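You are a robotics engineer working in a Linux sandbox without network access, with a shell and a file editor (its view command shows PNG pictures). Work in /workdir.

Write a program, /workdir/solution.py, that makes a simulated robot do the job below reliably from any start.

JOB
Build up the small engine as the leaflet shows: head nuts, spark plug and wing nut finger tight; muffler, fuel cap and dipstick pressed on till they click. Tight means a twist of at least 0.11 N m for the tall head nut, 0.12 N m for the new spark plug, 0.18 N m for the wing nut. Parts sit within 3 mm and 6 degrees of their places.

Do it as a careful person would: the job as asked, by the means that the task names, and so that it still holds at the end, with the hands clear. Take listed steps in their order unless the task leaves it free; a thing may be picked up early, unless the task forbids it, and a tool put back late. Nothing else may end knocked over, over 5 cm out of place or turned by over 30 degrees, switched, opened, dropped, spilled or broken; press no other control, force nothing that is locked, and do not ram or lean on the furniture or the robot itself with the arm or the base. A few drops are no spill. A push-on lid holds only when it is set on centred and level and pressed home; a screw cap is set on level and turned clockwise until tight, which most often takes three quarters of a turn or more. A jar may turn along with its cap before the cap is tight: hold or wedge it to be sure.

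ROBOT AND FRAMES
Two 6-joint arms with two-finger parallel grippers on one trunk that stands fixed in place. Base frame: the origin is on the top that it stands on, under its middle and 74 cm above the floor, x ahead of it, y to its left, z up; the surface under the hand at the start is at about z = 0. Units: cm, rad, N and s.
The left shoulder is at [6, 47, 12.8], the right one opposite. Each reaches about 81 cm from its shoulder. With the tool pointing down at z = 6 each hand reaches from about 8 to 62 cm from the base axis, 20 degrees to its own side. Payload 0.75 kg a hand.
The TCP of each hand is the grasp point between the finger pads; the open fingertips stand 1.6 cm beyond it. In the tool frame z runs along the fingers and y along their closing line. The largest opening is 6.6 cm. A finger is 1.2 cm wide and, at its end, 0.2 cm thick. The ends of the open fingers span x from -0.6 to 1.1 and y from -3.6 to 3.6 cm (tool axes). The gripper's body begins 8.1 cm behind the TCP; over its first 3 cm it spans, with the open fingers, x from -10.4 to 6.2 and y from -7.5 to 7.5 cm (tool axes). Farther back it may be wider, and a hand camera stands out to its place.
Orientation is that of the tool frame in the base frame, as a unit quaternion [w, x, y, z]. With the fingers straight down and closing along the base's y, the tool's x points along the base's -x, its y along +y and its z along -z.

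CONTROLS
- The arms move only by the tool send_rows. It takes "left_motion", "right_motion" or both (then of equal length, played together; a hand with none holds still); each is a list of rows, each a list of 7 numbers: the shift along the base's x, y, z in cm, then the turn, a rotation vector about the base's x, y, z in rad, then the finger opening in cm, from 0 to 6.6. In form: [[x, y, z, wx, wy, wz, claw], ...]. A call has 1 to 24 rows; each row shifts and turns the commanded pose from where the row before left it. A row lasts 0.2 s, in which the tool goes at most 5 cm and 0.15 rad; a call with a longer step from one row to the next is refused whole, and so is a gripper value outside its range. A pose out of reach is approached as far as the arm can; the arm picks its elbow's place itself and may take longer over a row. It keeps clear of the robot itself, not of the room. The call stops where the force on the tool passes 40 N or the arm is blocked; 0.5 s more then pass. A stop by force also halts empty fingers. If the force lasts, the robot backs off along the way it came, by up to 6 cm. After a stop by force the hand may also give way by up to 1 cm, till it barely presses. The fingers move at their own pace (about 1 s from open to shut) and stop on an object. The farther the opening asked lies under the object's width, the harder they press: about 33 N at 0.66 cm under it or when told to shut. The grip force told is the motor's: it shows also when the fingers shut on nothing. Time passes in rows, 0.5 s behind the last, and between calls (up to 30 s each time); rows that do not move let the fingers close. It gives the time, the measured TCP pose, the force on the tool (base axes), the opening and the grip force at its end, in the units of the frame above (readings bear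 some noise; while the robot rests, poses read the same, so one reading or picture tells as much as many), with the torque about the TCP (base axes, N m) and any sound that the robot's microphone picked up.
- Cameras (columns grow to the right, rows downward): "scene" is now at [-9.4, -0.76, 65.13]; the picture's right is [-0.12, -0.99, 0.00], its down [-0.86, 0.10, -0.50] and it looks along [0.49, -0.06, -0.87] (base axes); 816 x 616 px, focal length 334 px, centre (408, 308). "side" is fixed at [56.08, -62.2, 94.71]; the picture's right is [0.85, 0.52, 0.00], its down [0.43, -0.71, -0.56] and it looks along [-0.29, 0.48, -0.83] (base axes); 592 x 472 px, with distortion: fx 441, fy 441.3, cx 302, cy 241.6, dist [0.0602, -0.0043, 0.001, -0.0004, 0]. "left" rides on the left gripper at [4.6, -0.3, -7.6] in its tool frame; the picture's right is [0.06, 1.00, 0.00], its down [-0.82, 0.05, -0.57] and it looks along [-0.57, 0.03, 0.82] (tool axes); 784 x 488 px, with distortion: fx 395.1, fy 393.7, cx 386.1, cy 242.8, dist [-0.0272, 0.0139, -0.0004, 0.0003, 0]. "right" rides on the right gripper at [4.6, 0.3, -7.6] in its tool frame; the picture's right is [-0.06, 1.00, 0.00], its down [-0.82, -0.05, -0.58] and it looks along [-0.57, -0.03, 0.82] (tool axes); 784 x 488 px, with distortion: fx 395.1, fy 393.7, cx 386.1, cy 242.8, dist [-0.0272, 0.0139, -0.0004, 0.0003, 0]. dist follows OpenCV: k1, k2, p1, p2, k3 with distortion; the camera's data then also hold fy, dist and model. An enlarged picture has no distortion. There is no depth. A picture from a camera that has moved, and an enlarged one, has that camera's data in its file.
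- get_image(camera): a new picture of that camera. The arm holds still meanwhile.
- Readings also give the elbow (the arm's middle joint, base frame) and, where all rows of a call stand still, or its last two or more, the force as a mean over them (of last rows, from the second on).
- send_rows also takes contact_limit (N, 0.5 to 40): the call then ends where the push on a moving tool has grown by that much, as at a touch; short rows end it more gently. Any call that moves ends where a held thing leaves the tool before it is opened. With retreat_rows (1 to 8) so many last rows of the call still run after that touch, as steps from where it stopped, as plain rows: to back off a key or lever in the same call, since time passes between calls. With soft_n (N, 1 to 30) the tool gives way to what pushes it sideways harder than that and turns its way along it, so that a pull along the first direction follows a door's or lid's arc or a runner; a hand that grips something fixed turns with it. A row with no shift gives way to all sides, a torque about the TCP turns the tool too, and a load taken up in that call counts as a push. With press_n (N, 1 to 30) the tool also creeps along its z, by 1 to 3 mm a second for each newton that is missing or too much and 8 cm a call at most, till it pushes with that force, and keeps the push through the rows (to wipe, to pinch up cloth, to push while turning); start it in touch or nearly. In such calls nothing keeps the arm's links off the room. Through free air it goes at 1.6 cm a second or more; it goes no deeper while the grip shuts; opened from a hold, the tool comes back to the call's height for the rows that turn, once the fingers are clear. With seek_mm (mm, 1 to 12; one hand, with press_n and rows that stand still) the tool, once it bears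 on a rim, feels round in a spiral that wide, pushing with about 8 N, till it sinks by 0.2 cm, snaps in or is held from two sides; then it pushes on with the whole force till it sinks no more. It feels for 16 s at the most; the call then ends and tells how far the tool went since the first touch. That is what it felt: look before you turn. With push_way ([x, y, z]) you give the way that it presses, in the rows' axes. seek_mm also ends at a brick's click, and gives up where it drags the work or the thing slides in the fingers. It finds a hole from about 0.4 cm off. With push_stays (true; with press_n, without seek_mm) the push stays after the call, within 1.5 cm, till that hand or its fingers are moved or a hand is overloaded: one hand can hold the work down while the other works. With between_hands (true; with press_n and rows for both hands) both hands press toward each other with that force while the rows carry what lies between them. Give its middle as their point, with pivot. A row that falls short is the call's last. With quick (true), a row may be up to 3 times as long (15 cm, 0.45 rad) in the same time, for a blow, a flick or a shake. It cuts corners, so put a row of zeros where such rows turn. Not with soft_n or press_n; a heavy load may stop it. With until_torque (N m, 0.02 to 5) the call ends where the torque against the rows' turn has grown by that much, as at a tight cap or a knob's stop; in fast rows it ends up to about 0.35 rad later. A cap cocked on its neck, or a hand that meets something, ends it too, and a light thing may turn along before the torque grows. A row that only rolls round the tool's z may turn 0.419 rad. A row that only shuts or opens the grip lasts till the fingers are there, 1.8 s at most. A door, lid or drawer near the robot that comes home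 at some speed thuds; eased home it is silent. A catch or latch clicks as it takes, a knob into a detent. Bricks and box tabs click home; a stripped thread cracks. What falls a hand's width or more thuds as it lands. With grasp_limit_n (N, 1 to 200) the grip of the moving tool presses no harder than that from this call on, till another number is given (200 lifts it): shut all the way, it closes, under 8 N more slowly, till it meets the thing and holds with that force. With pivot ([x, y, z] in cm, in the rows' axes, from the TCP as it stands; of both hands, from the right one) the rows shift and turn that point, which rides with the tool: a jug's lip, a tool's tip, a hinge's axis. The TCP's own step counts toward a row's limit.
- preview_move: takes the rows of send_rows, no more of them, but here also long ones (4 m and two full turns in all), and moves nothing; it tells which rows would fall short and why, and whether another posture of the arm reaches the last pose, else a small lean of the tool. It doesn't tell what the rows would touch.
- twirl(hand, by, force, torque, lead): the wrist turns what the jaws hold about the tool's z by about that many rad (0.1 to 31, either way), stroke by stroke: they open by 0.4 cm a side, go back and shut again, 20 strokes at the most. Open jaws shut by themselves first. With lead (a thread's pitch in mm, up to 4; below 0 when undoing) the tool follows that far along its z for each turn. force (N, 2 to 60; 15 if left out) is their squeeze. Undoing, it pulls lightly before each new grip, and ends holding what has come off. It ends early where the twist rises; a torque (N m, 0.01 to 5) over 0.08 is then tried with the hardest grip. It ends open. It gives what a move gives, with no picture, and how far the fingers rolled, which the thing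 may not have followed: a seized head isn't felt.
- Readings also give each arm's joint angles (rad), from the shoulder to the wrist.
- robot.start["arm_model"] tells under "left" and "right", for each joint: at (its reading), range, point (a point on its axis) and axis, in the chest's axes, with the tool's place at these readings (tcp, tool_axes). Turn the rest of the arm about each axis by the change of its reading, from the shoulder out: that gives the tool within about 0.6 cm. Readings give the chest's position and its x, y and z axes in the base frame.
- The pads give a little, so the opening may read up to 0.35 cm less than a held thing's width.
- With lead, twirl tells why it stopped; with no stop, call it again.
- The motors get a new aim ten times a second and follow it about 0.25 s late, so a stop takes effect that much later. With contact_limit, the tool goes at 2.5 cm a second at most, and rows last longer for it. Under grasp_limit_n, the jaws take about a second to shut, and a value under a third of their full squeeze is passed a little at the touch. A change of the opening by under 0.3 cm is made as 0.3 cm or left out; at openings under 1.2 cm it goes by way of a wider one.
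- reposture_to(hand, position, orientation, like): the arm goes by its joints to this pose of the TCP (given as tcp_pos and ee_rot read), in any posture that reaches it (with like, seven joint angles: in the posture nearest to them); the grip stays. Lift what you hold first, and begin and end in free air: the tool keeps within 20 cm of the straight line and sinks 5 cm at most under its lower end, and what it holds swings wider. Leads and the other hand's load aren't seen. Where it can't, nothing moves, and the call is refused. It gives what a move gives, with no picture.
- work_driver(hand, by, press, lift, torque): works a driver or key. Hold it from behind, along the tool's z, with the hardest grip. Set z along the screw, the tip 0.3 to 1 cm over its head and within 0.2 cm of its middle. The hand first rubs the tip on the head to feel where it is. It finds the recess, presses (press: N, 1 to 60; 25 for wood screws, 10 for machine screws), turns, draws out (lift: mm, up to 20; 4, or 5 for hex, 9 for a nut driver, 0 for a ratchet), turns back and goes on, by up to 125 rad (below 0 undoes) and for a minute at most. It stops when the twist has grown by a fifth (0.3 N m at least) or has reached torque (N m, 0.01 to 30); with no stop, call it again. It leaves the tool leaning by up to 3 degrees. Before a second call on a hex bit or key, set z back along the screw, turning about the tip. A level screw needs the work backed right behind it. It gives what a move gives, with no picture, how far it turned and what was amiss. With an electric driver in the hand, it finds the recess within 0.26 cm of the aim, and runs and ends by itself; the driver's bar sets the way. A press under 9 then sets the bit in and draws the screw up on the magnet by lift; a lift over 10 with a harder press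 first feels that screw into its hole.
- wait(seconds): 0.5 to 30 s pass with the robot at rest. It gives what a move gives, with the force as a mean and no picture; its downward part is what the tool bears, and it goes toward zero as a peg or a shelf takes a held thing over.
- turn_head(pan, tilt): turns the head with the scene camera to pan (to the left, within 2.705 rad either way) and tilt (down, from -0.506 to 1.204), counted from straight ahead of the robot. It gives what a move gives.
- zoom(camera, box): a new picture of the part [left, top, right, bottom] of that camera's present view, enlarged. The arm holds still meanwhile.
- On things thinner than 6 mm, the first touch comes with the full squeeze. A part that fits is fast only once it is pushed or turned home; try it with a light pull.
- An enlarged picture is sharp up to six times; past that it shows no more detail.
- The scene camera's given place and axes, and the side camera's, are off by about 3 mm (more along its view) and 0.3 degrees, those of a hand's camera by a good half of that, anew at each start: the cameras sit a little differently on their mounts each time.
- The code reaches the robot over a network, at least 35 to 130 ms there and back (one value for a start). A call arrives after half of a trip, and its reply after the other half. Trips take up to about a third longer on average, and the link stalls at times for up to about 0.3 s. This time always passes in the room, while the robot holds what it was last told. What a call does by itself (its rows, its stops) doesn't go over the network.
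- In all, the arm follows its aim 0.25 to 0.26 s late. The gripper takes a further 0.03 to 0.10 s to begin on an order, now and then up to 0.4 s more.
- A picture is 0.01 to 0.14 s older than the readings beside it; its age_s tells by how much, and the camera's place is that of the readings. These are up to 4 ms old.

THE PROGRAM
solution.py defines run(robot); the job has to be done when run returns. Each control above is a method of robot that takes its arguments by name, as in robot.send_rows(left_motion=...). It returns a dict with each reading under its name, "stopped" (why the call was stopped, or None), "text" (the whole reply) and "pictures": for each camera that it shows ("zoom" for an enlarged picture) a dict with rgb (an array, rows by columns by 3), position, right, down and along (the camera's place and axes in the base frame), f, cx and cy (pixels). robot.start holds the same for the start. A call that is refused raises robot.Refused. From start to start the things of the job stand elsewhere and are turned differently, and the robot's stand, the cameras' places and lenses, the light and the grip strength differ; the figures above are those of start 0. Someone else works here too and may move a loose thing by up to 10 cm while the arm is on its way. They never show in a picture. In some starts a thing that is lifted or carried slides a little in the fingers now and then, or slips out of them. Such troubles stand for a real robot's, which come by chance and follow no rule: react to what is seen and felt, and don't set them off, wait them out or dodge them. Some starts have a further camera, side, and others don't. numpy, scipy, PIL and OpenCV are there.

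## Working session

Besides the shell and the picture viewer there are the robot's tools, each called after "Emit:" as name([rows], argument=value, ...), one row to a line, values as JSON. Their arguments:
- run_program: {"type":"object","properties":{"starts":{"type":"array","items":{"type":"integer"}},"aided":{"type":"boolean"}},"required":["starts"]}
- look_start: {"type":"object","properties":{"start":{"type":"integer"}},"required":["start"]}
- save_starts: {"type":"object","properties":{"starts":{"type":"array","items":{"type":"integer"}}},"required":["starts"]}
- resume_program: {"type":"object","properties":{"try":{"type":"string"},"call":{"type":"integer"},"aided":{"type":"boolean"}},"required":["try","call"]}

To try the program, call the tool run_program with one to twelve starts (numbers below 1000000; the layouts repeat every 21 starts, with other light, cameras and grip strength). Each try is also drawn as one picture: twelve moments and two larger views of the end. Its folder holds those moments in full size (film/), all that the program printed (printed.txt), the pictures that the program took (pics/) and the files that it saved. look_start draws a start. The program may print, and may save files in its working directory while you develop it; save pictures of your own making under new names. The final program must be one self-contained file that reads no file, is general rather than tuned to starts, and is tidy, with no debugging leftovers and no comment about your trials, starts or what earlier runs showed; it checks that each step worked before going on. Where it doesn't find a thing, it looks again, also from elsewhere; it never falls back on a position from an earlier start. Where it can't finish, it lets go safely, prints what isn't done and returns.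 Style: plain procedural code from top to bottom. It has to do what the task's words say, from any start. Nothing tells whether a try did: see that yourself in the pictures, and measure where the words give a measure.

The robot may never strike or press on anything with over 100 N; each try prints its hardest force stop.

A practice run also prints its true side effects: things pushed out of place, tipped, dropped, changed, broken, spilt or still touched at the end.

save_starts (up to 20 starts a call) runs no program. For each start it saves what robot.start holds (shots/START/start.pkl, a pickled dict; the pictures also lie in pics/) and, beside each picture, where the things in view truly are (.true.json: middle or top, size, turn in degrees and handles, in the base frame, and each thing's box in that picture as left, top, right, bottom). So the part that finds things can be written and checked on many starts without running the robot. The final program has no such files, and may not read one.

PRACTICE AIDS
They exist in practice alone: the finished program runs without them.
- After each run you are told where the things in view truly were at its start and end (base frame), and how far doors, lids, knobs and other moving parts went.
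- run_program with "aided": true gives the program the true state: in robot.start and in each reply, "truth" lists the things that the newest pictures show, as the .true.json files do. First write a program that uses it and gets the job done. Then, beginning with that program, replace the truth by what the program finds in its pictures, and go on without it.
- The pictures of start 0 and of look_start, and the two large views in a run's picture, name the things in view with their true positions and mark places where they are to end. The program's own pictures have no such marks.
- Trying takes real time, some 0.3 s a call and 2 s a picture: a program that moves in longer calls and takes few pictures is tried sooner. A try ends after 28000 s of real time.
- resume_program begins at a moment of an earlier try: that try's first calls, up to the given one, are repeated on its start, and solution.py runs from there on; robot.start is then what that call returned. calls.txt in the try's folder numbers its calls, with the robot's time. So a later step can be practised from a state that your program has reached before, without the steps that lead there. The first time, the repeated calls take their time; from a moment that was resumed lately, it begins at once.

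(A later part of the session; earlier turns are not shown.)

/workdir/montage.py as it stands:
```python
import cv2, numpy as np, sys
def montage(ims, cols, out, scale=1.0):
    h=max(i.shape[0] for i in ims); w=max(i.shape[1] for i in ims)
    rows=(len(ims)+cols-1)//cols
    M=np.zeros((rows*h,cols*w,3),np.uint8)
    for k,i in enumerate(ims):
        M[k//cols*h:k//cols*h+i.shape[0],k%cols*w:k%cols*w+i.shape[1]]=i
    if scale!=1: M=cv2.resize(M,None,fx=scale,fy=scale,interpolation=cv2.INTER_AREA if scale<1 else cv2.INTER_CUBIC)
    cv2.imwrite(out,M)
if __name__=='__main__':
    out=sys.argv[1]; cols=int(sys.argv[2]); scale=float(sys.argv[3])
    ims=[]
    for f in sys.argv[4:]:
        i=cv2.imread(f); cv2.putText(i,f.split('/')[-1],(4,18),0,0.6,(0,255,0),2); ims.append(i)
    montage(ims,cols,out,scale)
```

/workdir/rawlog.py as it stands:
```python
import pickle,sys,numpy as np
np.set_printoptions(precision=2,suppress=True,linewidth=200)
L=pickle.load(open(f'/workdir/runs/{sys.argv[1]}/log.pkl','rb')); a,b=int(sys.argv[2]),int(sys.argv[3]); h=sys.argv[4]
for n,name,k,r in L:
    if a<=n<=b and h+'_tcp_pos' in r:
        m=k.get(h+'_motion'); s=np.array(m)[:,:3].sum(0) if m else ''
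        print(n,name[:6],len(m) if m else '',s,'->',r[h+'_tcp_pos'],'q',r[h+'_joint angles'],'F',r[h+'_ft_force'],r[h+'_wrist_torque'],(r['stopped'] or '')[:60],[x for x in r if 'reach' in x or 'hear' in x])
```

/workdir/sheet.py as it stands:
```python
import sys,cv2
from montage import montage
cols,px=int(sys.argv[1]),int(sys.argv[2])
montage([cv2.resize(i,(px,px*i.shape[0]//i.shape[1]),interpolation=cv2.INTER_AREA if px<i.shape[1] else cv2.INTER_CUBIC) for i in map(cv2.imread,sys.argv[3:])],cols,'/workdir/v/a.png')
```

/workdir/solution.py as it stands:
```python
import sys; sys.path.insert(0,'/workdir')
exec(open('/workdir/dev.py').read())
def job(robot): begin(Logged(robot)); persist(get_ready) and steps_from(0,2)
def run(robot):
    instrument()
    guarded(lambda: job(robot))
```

```bash
cd /workdir; python3 rawlog.py 028_start7 119 127 right | cut -c1-230; SKIP="^    \|^  File\|engine \|blob\|survey" W=140 ./lg 028_start1 60 | grep -v "preview" | head -64; grep -c preview runs/028_start1/log.txt
```

```text
120 send_r 5 [-1.98 -0.8  -2.79] -> [18.67, -29.74, 3.04] q [0.77, 0.204, 0.0, 2.183, 0.183, 1.372, -2.922] F [2.0, 0.3, 4.4] [-0.18, 0.06, -0.03]  []
122 send_r 4 [-1.57 -0.71 -2.14] -> [17.29, -30.33, 1.25] q [0.787, 0.22, 0.0, 2.25, 0.197, 1.288, -2.929] F [9.3, 2.9, 16.4] [-0.36, 0.15, 0.07]  []
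123 repost   -> [17.28, -30.33, 1.25] q [0.789, 0.215, 0.0, 2.253, 0.197, 1.283, -2.927] F [8.6, 3.9, 22.7] [-0.23, 0.34, -0.07]  []
124 repost   -> [17.28, -30.32, 1.25] q [0.789, 0.213, 0.0, 2.255, 0.197, 1.279, -2.929] F [10.4, 4.0, 29.7] [-0.23, 0.33, -0.04]  []
125 repost   -> [17.27, -30.32, 1.24] q [0.789, 0.213, 0.0, 2.255, 0.197, 1.279, -2.929] F [4.8, -1.7, 35.0] [-0.08, 0.07, -0.1]  []
126 repost   -> [17.29, -30.36, 1.27] q [0.789, 0.213, 0.0, 2.255, 0.195, 1.281, -2.927] F [-0.8, -0.2, 3.4] [0.02, -0.12, 0.01] stopped (right hand): the force on the tool passed its limit []
127 repost   -> [17.28, -30.36, 1.28] q [0.789, 0.213, 0.0, 2.255, 0.195, 1.281, -2.927] F [-4.3, -3.7, -0.2] [0.1, -0.1, -0.11]  []
[63|95s] found with right missing []
[63|95s] STEP intake valve
[88|95s] plan intake valve at [22. -40.5 0.4] inf
[148|95s] plan intake valve at [22. -40.5 0.4] 4.33 right lean 105 [0.3 -0. 2.5 0.2 1.1 -2.2] [1.3 0.7 1.2 0.4 1.1 -1.4]
[150|127s] part intake valve 0.53 n 152 off [-0.09 -0.16 -0.08] [-0.2 0.1 -2.]
[151|129s] settle 0 calls [0.03 -0.09 -0.03] 0.61
[152|129s] part intake valve 0.55 n 304 off [-0.09 -0. -0.12] [-0.4 -0.5 0.3]
[159|134s] ! reposture_to stopped=stopped (right hand): the force on the tool passed its limit at 42 N (the readings are from after the stop
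[160|136s] TROUBLE the arm was held up ['bring:192', 'take:129', '<lambda>:48', 'settle:169']
[162|142s] STEP intake valve
[177|142s] plan intake valve at [21.9 -40.4 0.3] inf
[255|142s] plan intake valve at [21.9 -40.4 0.3] 5.23 right lean -128 [-0. 0.1 2.5 0.5 1.2 0.3] [-0.3 0.6 1.7 0.4 1.6 0.5]
[257|173s] part intake valve 0.55 n 157 off [0.04 0. -0.07] [-0.1 -0.1 -0.]
[261|177s] settle 3 calls [-0.09 0.01 -0.] 0.12
[262|177s] part intake valve 0.54 n 318 off [0.01 0.01 -0.09] [0. 0.1 -0.3]
[264|179s] settle 1 calls [-0. -0.02 -0.07] 0.12
[265|180s] fingers (0,) w=0.44 g=32.6 F=[-1.6, -1.8, 1.0] M=[-0.02, -0.24, 0.1]
[267|182s] held intake valve 0.67 (0.67/0.65) n 121 off [0.02 -0.09 -0.06] [-0.1 1.2 0.1] w=0.44
[271|189s] fingers (3.1399999999999997,) w=3.16 g=0.1 F=[2.1, -0.6, 2.4] M=[-0.13, 0.11, -0.04]
[272|190s] plan intake valve at [40.6 -50.7 0.3] 2.63 right lean 45 [0.4 0.1 2.4 -1.1 0.7 -1.] [0.8 0.7 0.8 0.7 2. -1.9]
[275|201s] part intake valve 0.57 n 156 off [0.03 -0.2 -0.09] [0.5 0.1 1.4]
[280|206s] settle 4 calls [-0.01 0.04 -0.05] 0.4
[281|206s] part intake valve 0.55 n 277 off [0.01 -0.17 -0.04] [0.7 0.3 1.5]
[282|207s] settle 0 calls [0.02 0.07 0.05] 0.15
[283|209s] fingers (0,) w=0.44 g=33.2 F=[-0.9, 1.0, 3.2] M=[-0.1, 0.06, -0.05]
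[285|210s] held intake valve 0.75 (0.75/0.75) n 65 off [0.02 0.07 0.04] [0.3 -0.5 -0.3] w=0.44
[291|220s] held intake valve 0.63 (0.63/0.69) n 283 off [0.01 -0.02 0.07] [0.2 0.8 -0.2] w=0.44
[295|224s] settle 4 calls [-0. 0.05 -0.01] 0.26
[298|224s] held intake valve 0.65 (0.54/0.65) n 294 off [-0.23 0.02 -0.15] [-0.1 0.9 0.1] w=0.44
[304|229s] settle 6 calls [0. -0.05 0.03] 0.13
[305|231s] over seat [0.04 0. 5.83] w=0.44 g=33.1 F=[12.2, 10.4, 3.2] M=[-0.11, 0.17, 0.05]
[309|232s] held intake valve 0.65 (0.48/0.65) n 274 off [0.25 -0.04 0.16] [-0.3 -0.2 0.3] w=0.44
[315|237s] settle 6 calls [0.02 -0.01 -0.01] 0.34
[316|239s] over seat [0.04 -0.07 5.1] w=0.44 g=32.7 F=[-1.6, -1.3, 1.9] M=[-0.02, 0.01, -0.05]
[317|240s] over seat [0.02 0. 4.6] w=0.44 g=32.6 F=[16.4, 14.4, 1.9] M=[-0.08, 0.12, -0.02]
[318|241s] fingers (3.1399999999999997,) w=3.16 g=0.1 F=[16.3, 16.4, 4.1] M=[-0.17, 0.13, -0.01]
[322|243s] seated intake valve 0.07 0.64 n 205 at [-0.03 0.03 0.05] tilt 0.3
[322|243s] truth [(([-0.16, 0.13, -0.05]), 12.5, -155.0, 0)]
[322|243s] == checkpoint done intake valve
[322|243s] STEP exhaust valve
[323|243s] plan exhaust valve at [27.6 -58.3 0.2] 2.42 right lean 45 [0.2 0.1 2.4 -0.7 1.1 -0.6] [1.2 0.2 1.7 -0.8 0.9 1.4]
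[327|256s] part exhaust valve 0.76 n 160 off [0.03 0.01 -0.12] [-0. 0. -0.3]
[328|257s] settle 0 calls [-0.04 -0.02 -0.02] 0.48
[329|257s] part exhaust valve 0.77 n 286 off [0.03 0.05 -0.06] [0. 0. -0.3]
[330|259s] settle 0 calls [0.05 0.08 0.] 0.13
[331|260s] fingers (0,) w=0.44 g=33.2 F=[-1.0, -1.0, 1.1] M=[0.1, -0.04, 0.14]
[333|261s] held exhaust valve 0.81 (0.81/0.81) n 59 off [0.04 0.07 0.02] [-0.1 0.8 0.1] w=0.44
[338|270s] held exhaust valve 0.73 (0.73/0.74) n 156 off [0.14 -0.06 -0.06] [0.3 -0.6 -0.3] w=0.44
[341|273s] settle 3 calls [-0.05 0.02 -0.04] 0.14
[344|273s] held exhaust valve 0.74 (0.74/0.74) n 153 off [0.03 0. -0.02] [-0.1 0.1 0.1] w=0.44
[345|274s] settle 1 calls [0.02 -0.03 -0.04] 0.18
[346|276s] over seat [0.02 -0.05 5.24] w=0.44 g=33.1 F=[1.9, 0.6, 4.1] M=[-0.14, 0.11, -0.08]
[347|277s] over seat [-0.01 -0.06 4.44] w=0.42 g=32.9 F=[0.3, 1.4, 4.8] M=[-0.14, 0.09, -0.01]
[348|279s] fingers (2.7199999999999998,) w=2.72 g=0.0 F=[0.1, -3.3, -0.9] M=[0.07, 0.08, 0.11]
[352|281s] seated exhaust valve 0.1 0.52 n 114 at [-0. 0.02 0.1] tilt 0.6
[352|281s] truth [(([-0.18, 0.13, -0.1]), 12.5, 93.0, 0)]
[352|281s] == checkpoint done exhaust valve
[354|289s] real 359 cpu 82
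5
```

```bash
cd /workdir; rm -f v/a.png; python3 sheet.py 3 400 runs/028_start1/ov/029[18]* runs/028_start1/ov/0309* 2>&1 | tail -1
```

```text
(no output)
```

View /workdir/v/a.png

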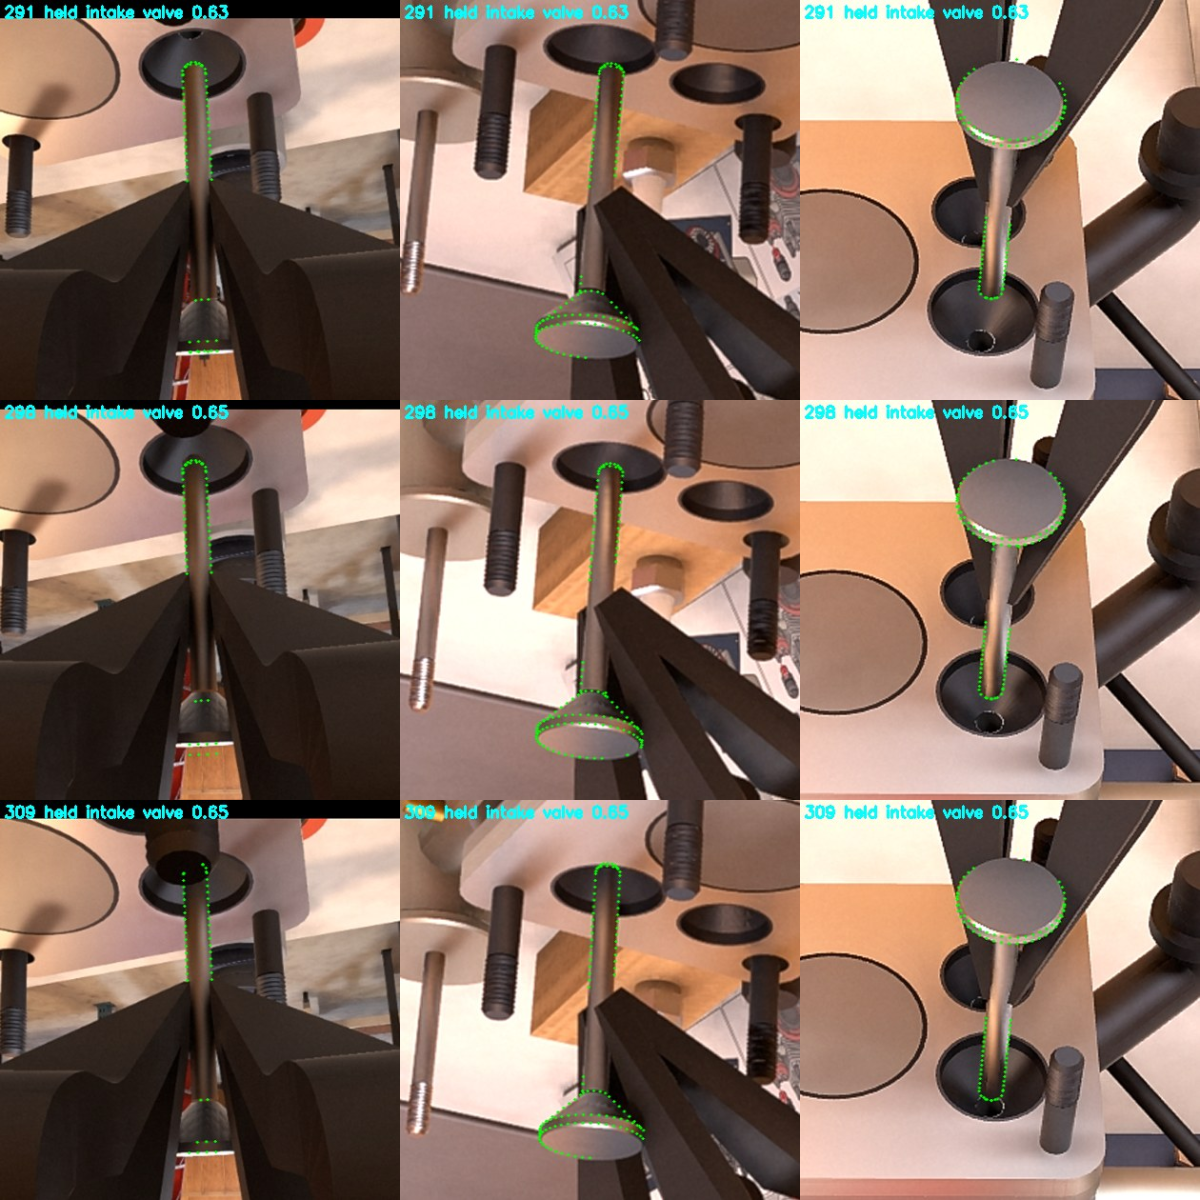

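```bash
cd /workdir; ls; wc -l src/*; cat mk.sh
```

```text
__pycache__
an1.py
an2.py
an3.py
an4.py
arm1.py
arm2.py
cam.py
dev.py
devtruth.py
drift.py
ed.py
eng.pkl
eng.py
eng2.py
exy.json
exy.py
harness.py
lg
lib.py
ls1.py
m1.py
m_head.py
m_leaf.py
m_plug.py
m_three.py
mk.sh
montage.py
offline.py
parts1.py
parts2.py
parts3.py
pfit.py
pics
rawlog.py
runs
selfB.pkl
sheet.py
shots
solution.py
src
src_025
start0
t_blob.py
t_blob2.py
t_blob3.py
t_cal.py
t_cal2.py
t_edge.py
t_eng.py
t_eng2.py
t_leaf.py
t_look.py
t_nut.py
t_plan.py
t_prev.py
t_prev2.py
t_prof.py
t_self.py
t_survey.py
t_tr.py
t_v.py
t_why.py
v
  102 src/a_base.py
   61 src/b_arm.py
  150 src/c_solids.py
   59 src/d_robot_shape.py
  241 src/e_vision.py
  185 src/f_things.py
  145 src/g_world.py
  249 src/h_motion.py
  162 src/i_grasps.py
   53 src/j_start.py
  314 src/k_handling.py
  183 src/l_survey.py
  115 src/m_job.py
 2019 total
#!/bin/bash
# mk.sh [until] | mk.sh RUN CALL from [until]
if [ $# -le 1 ]; then body="begin(Logged(robot)); persist(get_ready) and steps_from(0,${1:-19})"; else body="restore(robot,'/workdir/runs/$1/ck_$2.pkl'); steps_from($3,${4:-19})"; fi
cat > /workdir/solution.py <<F
import sys; sys.path.insert(0,'/workdir')
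exec(open('/workdir/dev.py').read())
def job(robot): $body
def run(robot):
    instrument()
    guarded(lambda: job(robot))
F
```

```bash
cd /workdir; cat src/a_base.py src/b_arm.py src/h_motion.py
```

```text
"""Builds up the small engine as its leaflet shows.

Every thing is described by a few simple solids. Their edges are fitted to the pictures, which tells
where the engine and the parts are, where the hands truly stand and how a part sits in the fingers.
The same solids serve to choose grasps and paths that touch nothing else. Units: cm, rad, N.
"""
from contextlib import suppress
from functools import lru_cache
from itertools import product
from types import SimpleNamespace

import cv2
import numpy as np
from scipy.ndimage import map_coordinates
from scipy.sparse.csgraph import dijkstra
from scipy.spatial import ConvexHull
from scipy.spatial.transform import Rotation

DEG = np.pi / 180
UP = np.array([0.0, 0.0, 1.0])
norm = np.linalg.norm


# ---------------------------------------------------------------- poses

def turn(vector):
    return cv2.Rodrigues(np.asarray(vector, float))[0]


def turn_vector(rotation):
    return Rotation.from_matrix(rotation).as_rotvec()


def about_x(angle):
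    return turn([angle, 0, 0])


def about_y(angle):
    return turn([0, angle, 0])


def about_z(angle):
    return turn([0, 0, angle])


def pose(place=(0, 0, 0), rotation=np.eye(3)):
    result = np.zeros(np.broadcast_shapes(np.shape(place)[:-1], np.shape(rotation)[:-2]) + (4, 4))
    result[..., :3, :3], result[..., :3, 3], result[..., 3, 3] = rotation, place, 1
    return result


def inverse(frame):
    back = frame[..., :3, :3].swapaxes(-1, -2)
    return pose(-(back @ frame[..., :3, 3:])[..., 0], back)


def place(frame, points):
    """Points given in a frame (or in each of many frames), in the frame's own surroundings."""
    turned_points = np.asarray(points, float) @ frame[..., :3, :3].swapaxes(-1, -2)
    return turned_points + (frame[..., None, :3, 3] if frame.ndim > 2 and np.ndim(points) > 1 else frame[..., :3, 3])


def shifted(frame, shift):
    return pose(frame[..., :3, 3] + shift, frame[..., :3, :3])


def backed(tool, distance):
    return tool @ pose(-UP * distance)


def turned(frame, vector, pivot):
    rotation = turn(vector)
    return pose(pivot + rotation @ (frame[:3, 3] - pivot), rotation @ frame[:3, :3])


def difference(start, end):
    """The shift and the turn that lead from one pose to another."""
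    return np.r_[end[:3, 3] - start[:3, 3], turn_vector(end[:3, :3] @ start[:3, :3].T)]


def unit(vectors):
    return vectors / np.maximum(norm(vectors, axis=-1, keepdims=True), 1e-9)


def wrapped(angle, period=2 * np.pi):
    return (angle + period / 2) % period - period / 2


def heading(vector):
    return np.arctan2(vector[1], vector[0])


def tilt(frame):
    return np.arccos(np.clip(frame[2, 2], -1, 1))


def along(direction, origin=(0, 0, 0)):
    """A frame whose z points along the direction."""
    direction = unit(np.asarray(direction, float))
    return pose(origin, about_z(heading(direction)) @ about_y(np.arccos(direction[2])))




# ---------------------------------------------------------------- the arms' geometry

HANDS = ('left', 'right')
SHOULDER = {'left': np.array([6.0, 47.0, 12.8]), 'right': np.array([6.0, -47.0, 12.8])}
UPPER_ARM, ELBOW_BEND, FOREARM, HAND = np.hypot(30, 5.955), np.arctan2(5.955, 30), 30.0, 19.97

world = SimpleNamespace()  # all that is known of the robot and the room
FIRST_ERROR = {'scene': 4, 'left': 10, 'right': 25}  # where each one's errors begin in world.errors
ERROR_SPREADS = np.r_[1e3, 1e3, 0.1, 1.0,  # the engine's place and turn
                      0.3, 0.3, 0.5, [0.3 * DEG] * 3,  # the scene camera
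                      ([0.02, 0.01, 0.012, 0.06, 0.04, 0.05] + [0.7, 0.7, 0.15] + [0.15] * 3 + [0.2 * DEG] * 3) * 2]  # each arm's joints, stand and camera


def joint_errors(hand):
    return world.errors[FIRST_ERROR[hand]:][:6]


def stand_error(hand):
    return world.errors[FIRST_ERROR[hand]:][6:9]


def other(hand):
    return HANDS[hand == 'left']


def spins(axis, angles):
    """Rotations about the y (1) or z (2) axis for an array of angles."""
    a, b = (axis + 1) % 3, (axis + 2) % 3
    result = np.zeros(np.shape(angles) + (3, 3))
    result[..., axis, axis] = 1
    result[..., a, a] = result[..., b, b] = np.cos(angles)
    result[..., b, a], result[..., a, b] = np.sin(angles), -np.sin(angles)
    return result


def arm_links(hand, joints):
    """The elbow, the wrist and the tool's pose for one or many sets of joint angles."""
    q = np.moveaxis(np.asarray(joints, float), -1, 0)
    waist = spins(2, q[0])
    elbow = SHOULDER[hand] + stand_error(hand) + (waist @ spins(1, q[1] + ELBOW_BEND))[..., 2] * UPPER_ARM
    forearm = waist @ spins(1, q[1] + q[2])
    wrist = elbow + forearm[..., 2] * FOREARM
    rotation = forearm @ spins(2, q[3]) @ spins(1, q[4]) @ spins(2, q[5])
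    return elbow, wrist, pose(wrist + rotation[..., 2] * HAND, rotation)


def forward(hand, joints):
    return arm_links(hand, joints)[2]


def backward(hand, tool):
    """The joint angles for one or many poses of the tool; a pose too far off gives a straight elbow."""
    x, y, z = np.moveaxis(tool[..., :3, 3] - tool[..., :3, 2] * HAND - SHOULDER[hand] - stand_error(hand), -1, 0)
    bend = np.arccos(np.clip((x * x + y * y + z * z - UPPER_ARM ** 2 - FOREARM ** 2) / (2 * UPPER_ARM * FOREARM), -1, 1))
    waist = np.arctan2(y, x)
    lift = np.arctan2(np.hypot(x, y), z) - np.arctan2(FOREARM * np.sin(bend), UPPER_ARM + FOREARM * np.cos(bend))
    rest = (spins(2, waist) @ spins(1, lift + bend)).swapaxes(-1, -2) @ tool[..., :3, :3]
    return np.stack([waist, lift - ELBOW_BEND, bend + ELBOW_BEND, np.arctan2(rest[..., 1, 2], rest[..., 0, 2]),
                     np.arccos(rest[..., 2, 2].clip(-1, 1)), np.arctan2(rest[..., 2, 1], -rest[..., 2, 0])], -1)


# ---------------------------------------------------------------- keeping clear

JOINT_LOW = np.array([-2.9, -1.6, 0.42, -2.6, 0.22, -3.0])
JOINT_HIGH = np.array([2.9, 1.15, 3.02, 2.6, 2.14, 3.0])
REST_POSTURE = np.array([0, -0.75, 1.95, 0, 1.85, 0])
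FAR = 5.0


def in_range(joints):
    return ((joints > JOINT_LOW) & (joints < JOINT_HIGH)).all(-1)


def room_around(centres, radii, obstacles, floor=True):
    """The least distance of each set of balls (sets, balls, 3) from the table, the robot's posts and the obstacles."""
    x, y, z = np.moveaxis(centres, -1, 0)
    room = np.minimum(z + 0.12 if floor else FAR, FAR) + 0 * z
    low, high = centres.min((0, 1)), centres.max((0, 1))
    for (px, py), radius, top in POSTS:
        if (low[:2] - radius - FAR < (px, py)).all() and (high[:2] + radius + FAR > (px, py)).all():
            room = np.minimum(room, np.maximum(np.hypot(x - px, y - py) - radius, z - top))
    for name, frame in obstacles:
        bulk = bulk_of(name)
        corners = box_corners(bulk, frame)
        first, last = corners.min(0), corners.max(0)
        if (first < high).all() and (last > low).all():
            near = (z < last[2]) & (x > first[0]) & (x < last[0]) & (y > first[1]) & (y < last[1])
            distance = distance_to(bulk, place(inverse(frame), centres[near]))
            room[near] = np.minimum(room[near], np.where(distance < bulk.margin - 1e-3, distance, FAR))
    return (room - radii).min(1)


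def arm_room(hand, joints, opening, obstacles):
    """How far the hand and the forearm stay from the obstacles in each of some postures."""
    elbow, wrist, tool = arm_links(hand, joints)
    balls = hand_balls(opening)
    forearm = wrist[:, None] + (elbow - wrist)[:, None] * np.linspace(0, 0.6, 6)[:, None]
    return np.minimum(room_around(place(tool, balls[:, :3]), balls[:, 3], obstacles), room_around(forearm, 3.5, obstacles) * 2)


def part_room(name, frames, obstacles, floor=True):
    points = bulk_of(name).creases[:, :3]
    return room_around(place(frames, points[::1 + len(points) // 150]), 0.0, obstacles, floor)


def held_by(hand):
    return next((part for part in world.parts if part.hand == hand), None)


def path_room(hand, path):
    part = held_by(hand)
    obstacles = things([part])
    room = arm_room(hand, path, world.arms[hand].opening if part is None else width_now(hand), obstacles)
    return room if part is None else np.minimum(room, part_room(part.name, forward(hand, path) @ part.in_hand, obstacles))


# ---------------------------------------------------------------- moving

def dead_band(hand, joints):
    """The middle and half width of the band by which each joint trails its aim, from weight and friction."""
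    elbow, wrist, tool = arm_links(hand, joints)
    outward = np.array([np.cos(joints[0]), np.sin(joints[0]), 0])
    elbow, wrist, tip = (np.array([elbow, wrist, tool[:3, 3]]) - SHOULDER[hand]) @ outward
    shoulder_load, elbow_load = 0.081 * elbow + 0.084 * wrist + 0.03 * tip, 0.084 * wrist + 0.03 * tip - 0.114 * elbow
    return (1e-3 * np.array([0, -2.7 * shoulder_load, -3.2 * elbow_load, 0, -0.5, 0]),
            1e-3 * np.array([4.5, max(2.0 * abs(shoulder_load), 4), 2.1 * abs(elbow_load), 3.3, 1.5, 3.5]))


def aim_for(hand, joints, ways=0):
    middle, half = dead_band(hand, joints)
    return joints - joint_errors(hand) + middle + ways * half + world.arms[hand].bias


def set_aim(hand, aim):
    """Sends the arm to an aim close by. Unlike rows, this leaves no doubt about where the aim is."""
    target = shifted(forward(hand, aim), -stand_error(hand))
    reply = ask('reposture_to', hand=hand, position=target[:3, 3].tolist(), like=world.reading[hand + '_joint angles'],
                orientation=np.roll(Rotation.from_matrix(target[:3, :3]).as_quat(), 1).tolist())
    world.arms[hand].aim = aim
    return not reply['stopped']


def retake(hand):
    """Sets the aim, which is unknown after a stop, to where the arm stands."""
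    arm = world.arms[hand]
    arm.aim, arm.bias = joints_now(hand) - joint_errors(hand), np.zeros(6)
    with suppress(world.robot.Refused):
        set_aim(hand, aim_for(hand, joints_now(hand)))


def rows_through(hand, aims, opening):
    """Rows that lead the aim through these joint angles, each with the aim at its end."""
    rows, last = [], world.arms[hand].aim
    for aim in aims:
        step = difference(forward(hand, last), forward(hand, aim))
        count = int(max(norm(step[:3]) / 4.7, norm(step[3:]) / 0.143)) + 1
        ends = np.linspace(last, aim, count + 1)
        tools = forward(hand, ends)
        rows += [([*difference(a, b).tolist(), float(opening)], end) for a, b, end in zip(tools, tools[1:], ends[1:])]
        last = aim
    return rows


def aims_along(hand, path):
    """The aims for a path of true joint angles, leading every joint by its friction."""
    anchor, ways, aims = joints_now(hand), np.zeros(6), []
    for joints in path:
        moving = np.abs(joints - anchor) > 7e-4
        ways, anchor = np.where(moving, np.sign(joints - anchor), ways), np.where(moving, joints, anchor)
        aims.append(aim_for(hand, joints, ways))
    return aims


def note_lag(hand, joints):
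    """Learns by how much the arm fell short of a posture in free air."""
    arm, lag = world.arms[hand], np.clip(joints - joints_now(hand), -0.02, 0.02)
    arm.bias = np.clip(arm.bias + lag * np.clip(np.abs(lag) * 100, 0.3, 0.9), -0.03, 0.03)


def play(hand, path, free=True, **limits):
    """Moves through true joint angles, a row each; tells if it got through."""
    arm = world.arms[hand]
    rows = rows_through(hand, aims_along(hand, path), arm.opening)
    for first in range(0, len(rows), 24):
        batch = rows[first:first + 24]
        reply = ask('send_rows', **{hand + '_motion': [row for row, _ in batch]}, **limits)
        arm.aim = batch[-1][1]
        if reply['stopped'] or any('out of reach' in key for key in reply):
            retake(hand)
            return False
    if free:
        note_lag(hand, path[-1])
    return True


def set_fingers(hand, opening, **limits):
    world.arms[hand].opening = float(np.clip(opening, 0, 6.6))
    ask('send_rows', **{hand + '_motion': [[0.0] * 6 + [world.arms[hand].opening]] * 2}, **limits)


def line(start, end, count):
    step = difference(start, end)
    return np.array([pose(start[:3, 3] + share * step[:3], turn(share * step[3:]) @ start[:3, :3])
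                     for share in np.arange(1, count + 1) / count])


def glide(hand, target, pace=1.0, free=True, **limits):
    """Moves the tool along a straight line, by so many cm a row."""
    start = tool_now(hand)
    step = difference(start, target)
    path = backward(hand, line(start, target, int(max(norm(step[:3]), 15 * norm(step[3:])) / pace) + 1))
    if np.abs(np.diff(np.vstack([joints_now(hand), path]), axis=0)).max() > 0.6:
        raise Trouble('the wrist is at its limit')
    return play(hand, path, free, **limits)


def settle(hand, target, tolerance=0.05, point=(0, 0, 0)):
    """Corrects the pose till a point of the tool is within tolerance of its place."""
    joints = backward(hand, target)
    if np.abs(joints - joints_now(hand)).max() > 0.1 and not glide(hand, target):
        raise Trouble('the arm was held up')
    for _ in range(7):
        now = tool_now(hand)
        if norm(place(now, point) - place(target, point)) < tolerance and norm(difference(now, target)[3:]) < 0.012:
            break
        if not set_aim(hand, aims_along(hand, [joints])[0]):
            retake(hand)
            raise Trouble('the arm was held up')
        note_lag(hand, joints)


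def raised(hand, joints, height):
    """The posture with the hand that much higher, and drawn in as far as the reach asks."""
    _, wrist, tool = arm_links(hand, joints)
    offset = wrist + UP * height - SHOULDER[hand]
    widest = np.sqrt(max(max(57.0, norm(wrist - SHOULDER[hand])) ** 2 - offset[2] ** 2, 1))
    offset[:2] *= min(1, widest / norm(offset[:2]))
    return np.clip(backward(hand, shifted(tool, offset + SHOULDER[hand] - wrist)), JOINT_LOW, JOINT_HIGH) if height else joints


def rows_along(hand, corners):
    """Postures, a row each, along a path with corners; slow near its ends and corners."""
    path = []
    for start, end in zip(corners, corners[1:]):
        tools = forward(hand, np.linspace(start, end, 7))
        steps = np.array([difference(a, b) for a, b in zip(tools, tools[1:])])
        count = int(6 * max(norm(steps[:, :3], axis=1).max() / 3.6, norm(steps[:, 3:], axis=1).max() / 0.115)) + 2
        speeds = np.r_[0.5, np.ones(count - 2), 0.4]
        path += list(start + (np.cumsum(speeds) / speeds.sum())[:, None] * (end - start)) * bool(np.abs(end - start).max() > 1e-6)
    return np.array(path or corners[-1:])


def stops_near(hand, joints):
    """Postures by which the hand may leave a tight place."""
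    tool = forward(hand, joints)
    inward = unit(SHOULDER[hand] - tool[:3, 3]) * [5, 5, 0]
    back, drawn = backward(hand, np.array([backed(tool, 4), shifted(tool, inward + UP * 5)])).clip(JOINT_LOW, JOINT_HIGH)
    lifted = [raised(hand, base, height) for base in (joints, back, drawn) for height in (4, 9, 16, 26)]
    return [back, drawn] + lifted + [base + swing * np.eye(6)[0] for base in lifted[1::8] for swing in (-0.25, 0.25)]


def free_way(hand, start, goal):
    """The corners of the shortest way that keeps clear of everything."""
    stops = np.array([start, goal, REST_POSTURE, *stops_near(hand, start), *stops_near(hand, goal)])
    places, end_rooms = forward(hand, stops)[:, :3, 3], path_room(hand, stops[:2])
    lengths = 2 + np.maximum(norm(places - places[:, None], axis=-1) / 3.6, norm(stops - stops[:, None], axis=-1) / 0.115)
    safe = {}
    while True:
        before, route = dijkstra(lengths, indices=1, return_predecessors=True)[1], [0]
        while route[-1] != 1:
            route.append(before[route[-1]])
        legs = {tuple(sorted(leg)) for leg in zip(route, route[1:])}
        if legs <= set(safe):
            break
        for a, b in legs - set(safe):
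            path = np.linspace(stops[a], stops[b], int(2 * lengths[a, b]))
            room, from_ends = path_room(hand, path), norm(forward(hand, path)[:, None, :3, 3] - places[:2], axis=-1)
            wanted = np.minimum(end_rooms - 0.2 + 0.2 * from_ends, 1.8).min(1)
            safe[a, b] = (room > np.minimum(wanted - 0.3, 0.5)).all()
            lengths[a, b] = lengths[b, a] = lengths[a, b] + 20 * (wanted - room).clip(0).max() + 500 * (not safe[a, b])
    if not all(safe[leg] for leg in legs):
        raise Trouble('there is no free way')
    return stops[route]


def travel(hand, goal):
    if not play(hand, rows_along(hand, free_way(hand, joints_now(hand), goal))):
        raise Trouble('the arm was held up')


def park(hand, watching=False):
    """Takes an arm out of the way, with its camera on the engine if it is to watch."""
    posture = REST_POSTURE + watching * np.array([heading(world.engine[:3, 3] - SHOULDER[hand]), 0, 0, 0, -0.5, 0])
    if np.abs(joints_now(hand) - posture).max() > 0.1:
        world.arms[hand].opening = 6.6
        travel(hand, posture)


def clears_base(hand, joints):
    """Whether the robot lets the hand come this near to the arm's own base, with a little to spare."""
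    tool = forward(hand, joints)
    inward = (SHOULDER[hand] - tool[:3, 3]) * [1, 1, 0]
    if norm(inward) > 28:
        return True
    closer = aim_for(hand, backward(hand, shifted(tool, 0.5 * unit(inward))))
    tools = forward(hand, np.vstack([np.linspace(world.arms[hand].aim, raised(hand, closer, 20), 6), closer]))
    reply = ask('preview_move', **{hand + '_motion': [[*difference(a, b).tolist(), 3.0] for a, b in zip(tools, tools[1:])]})
    return 'fall short' not in reply['text']
```

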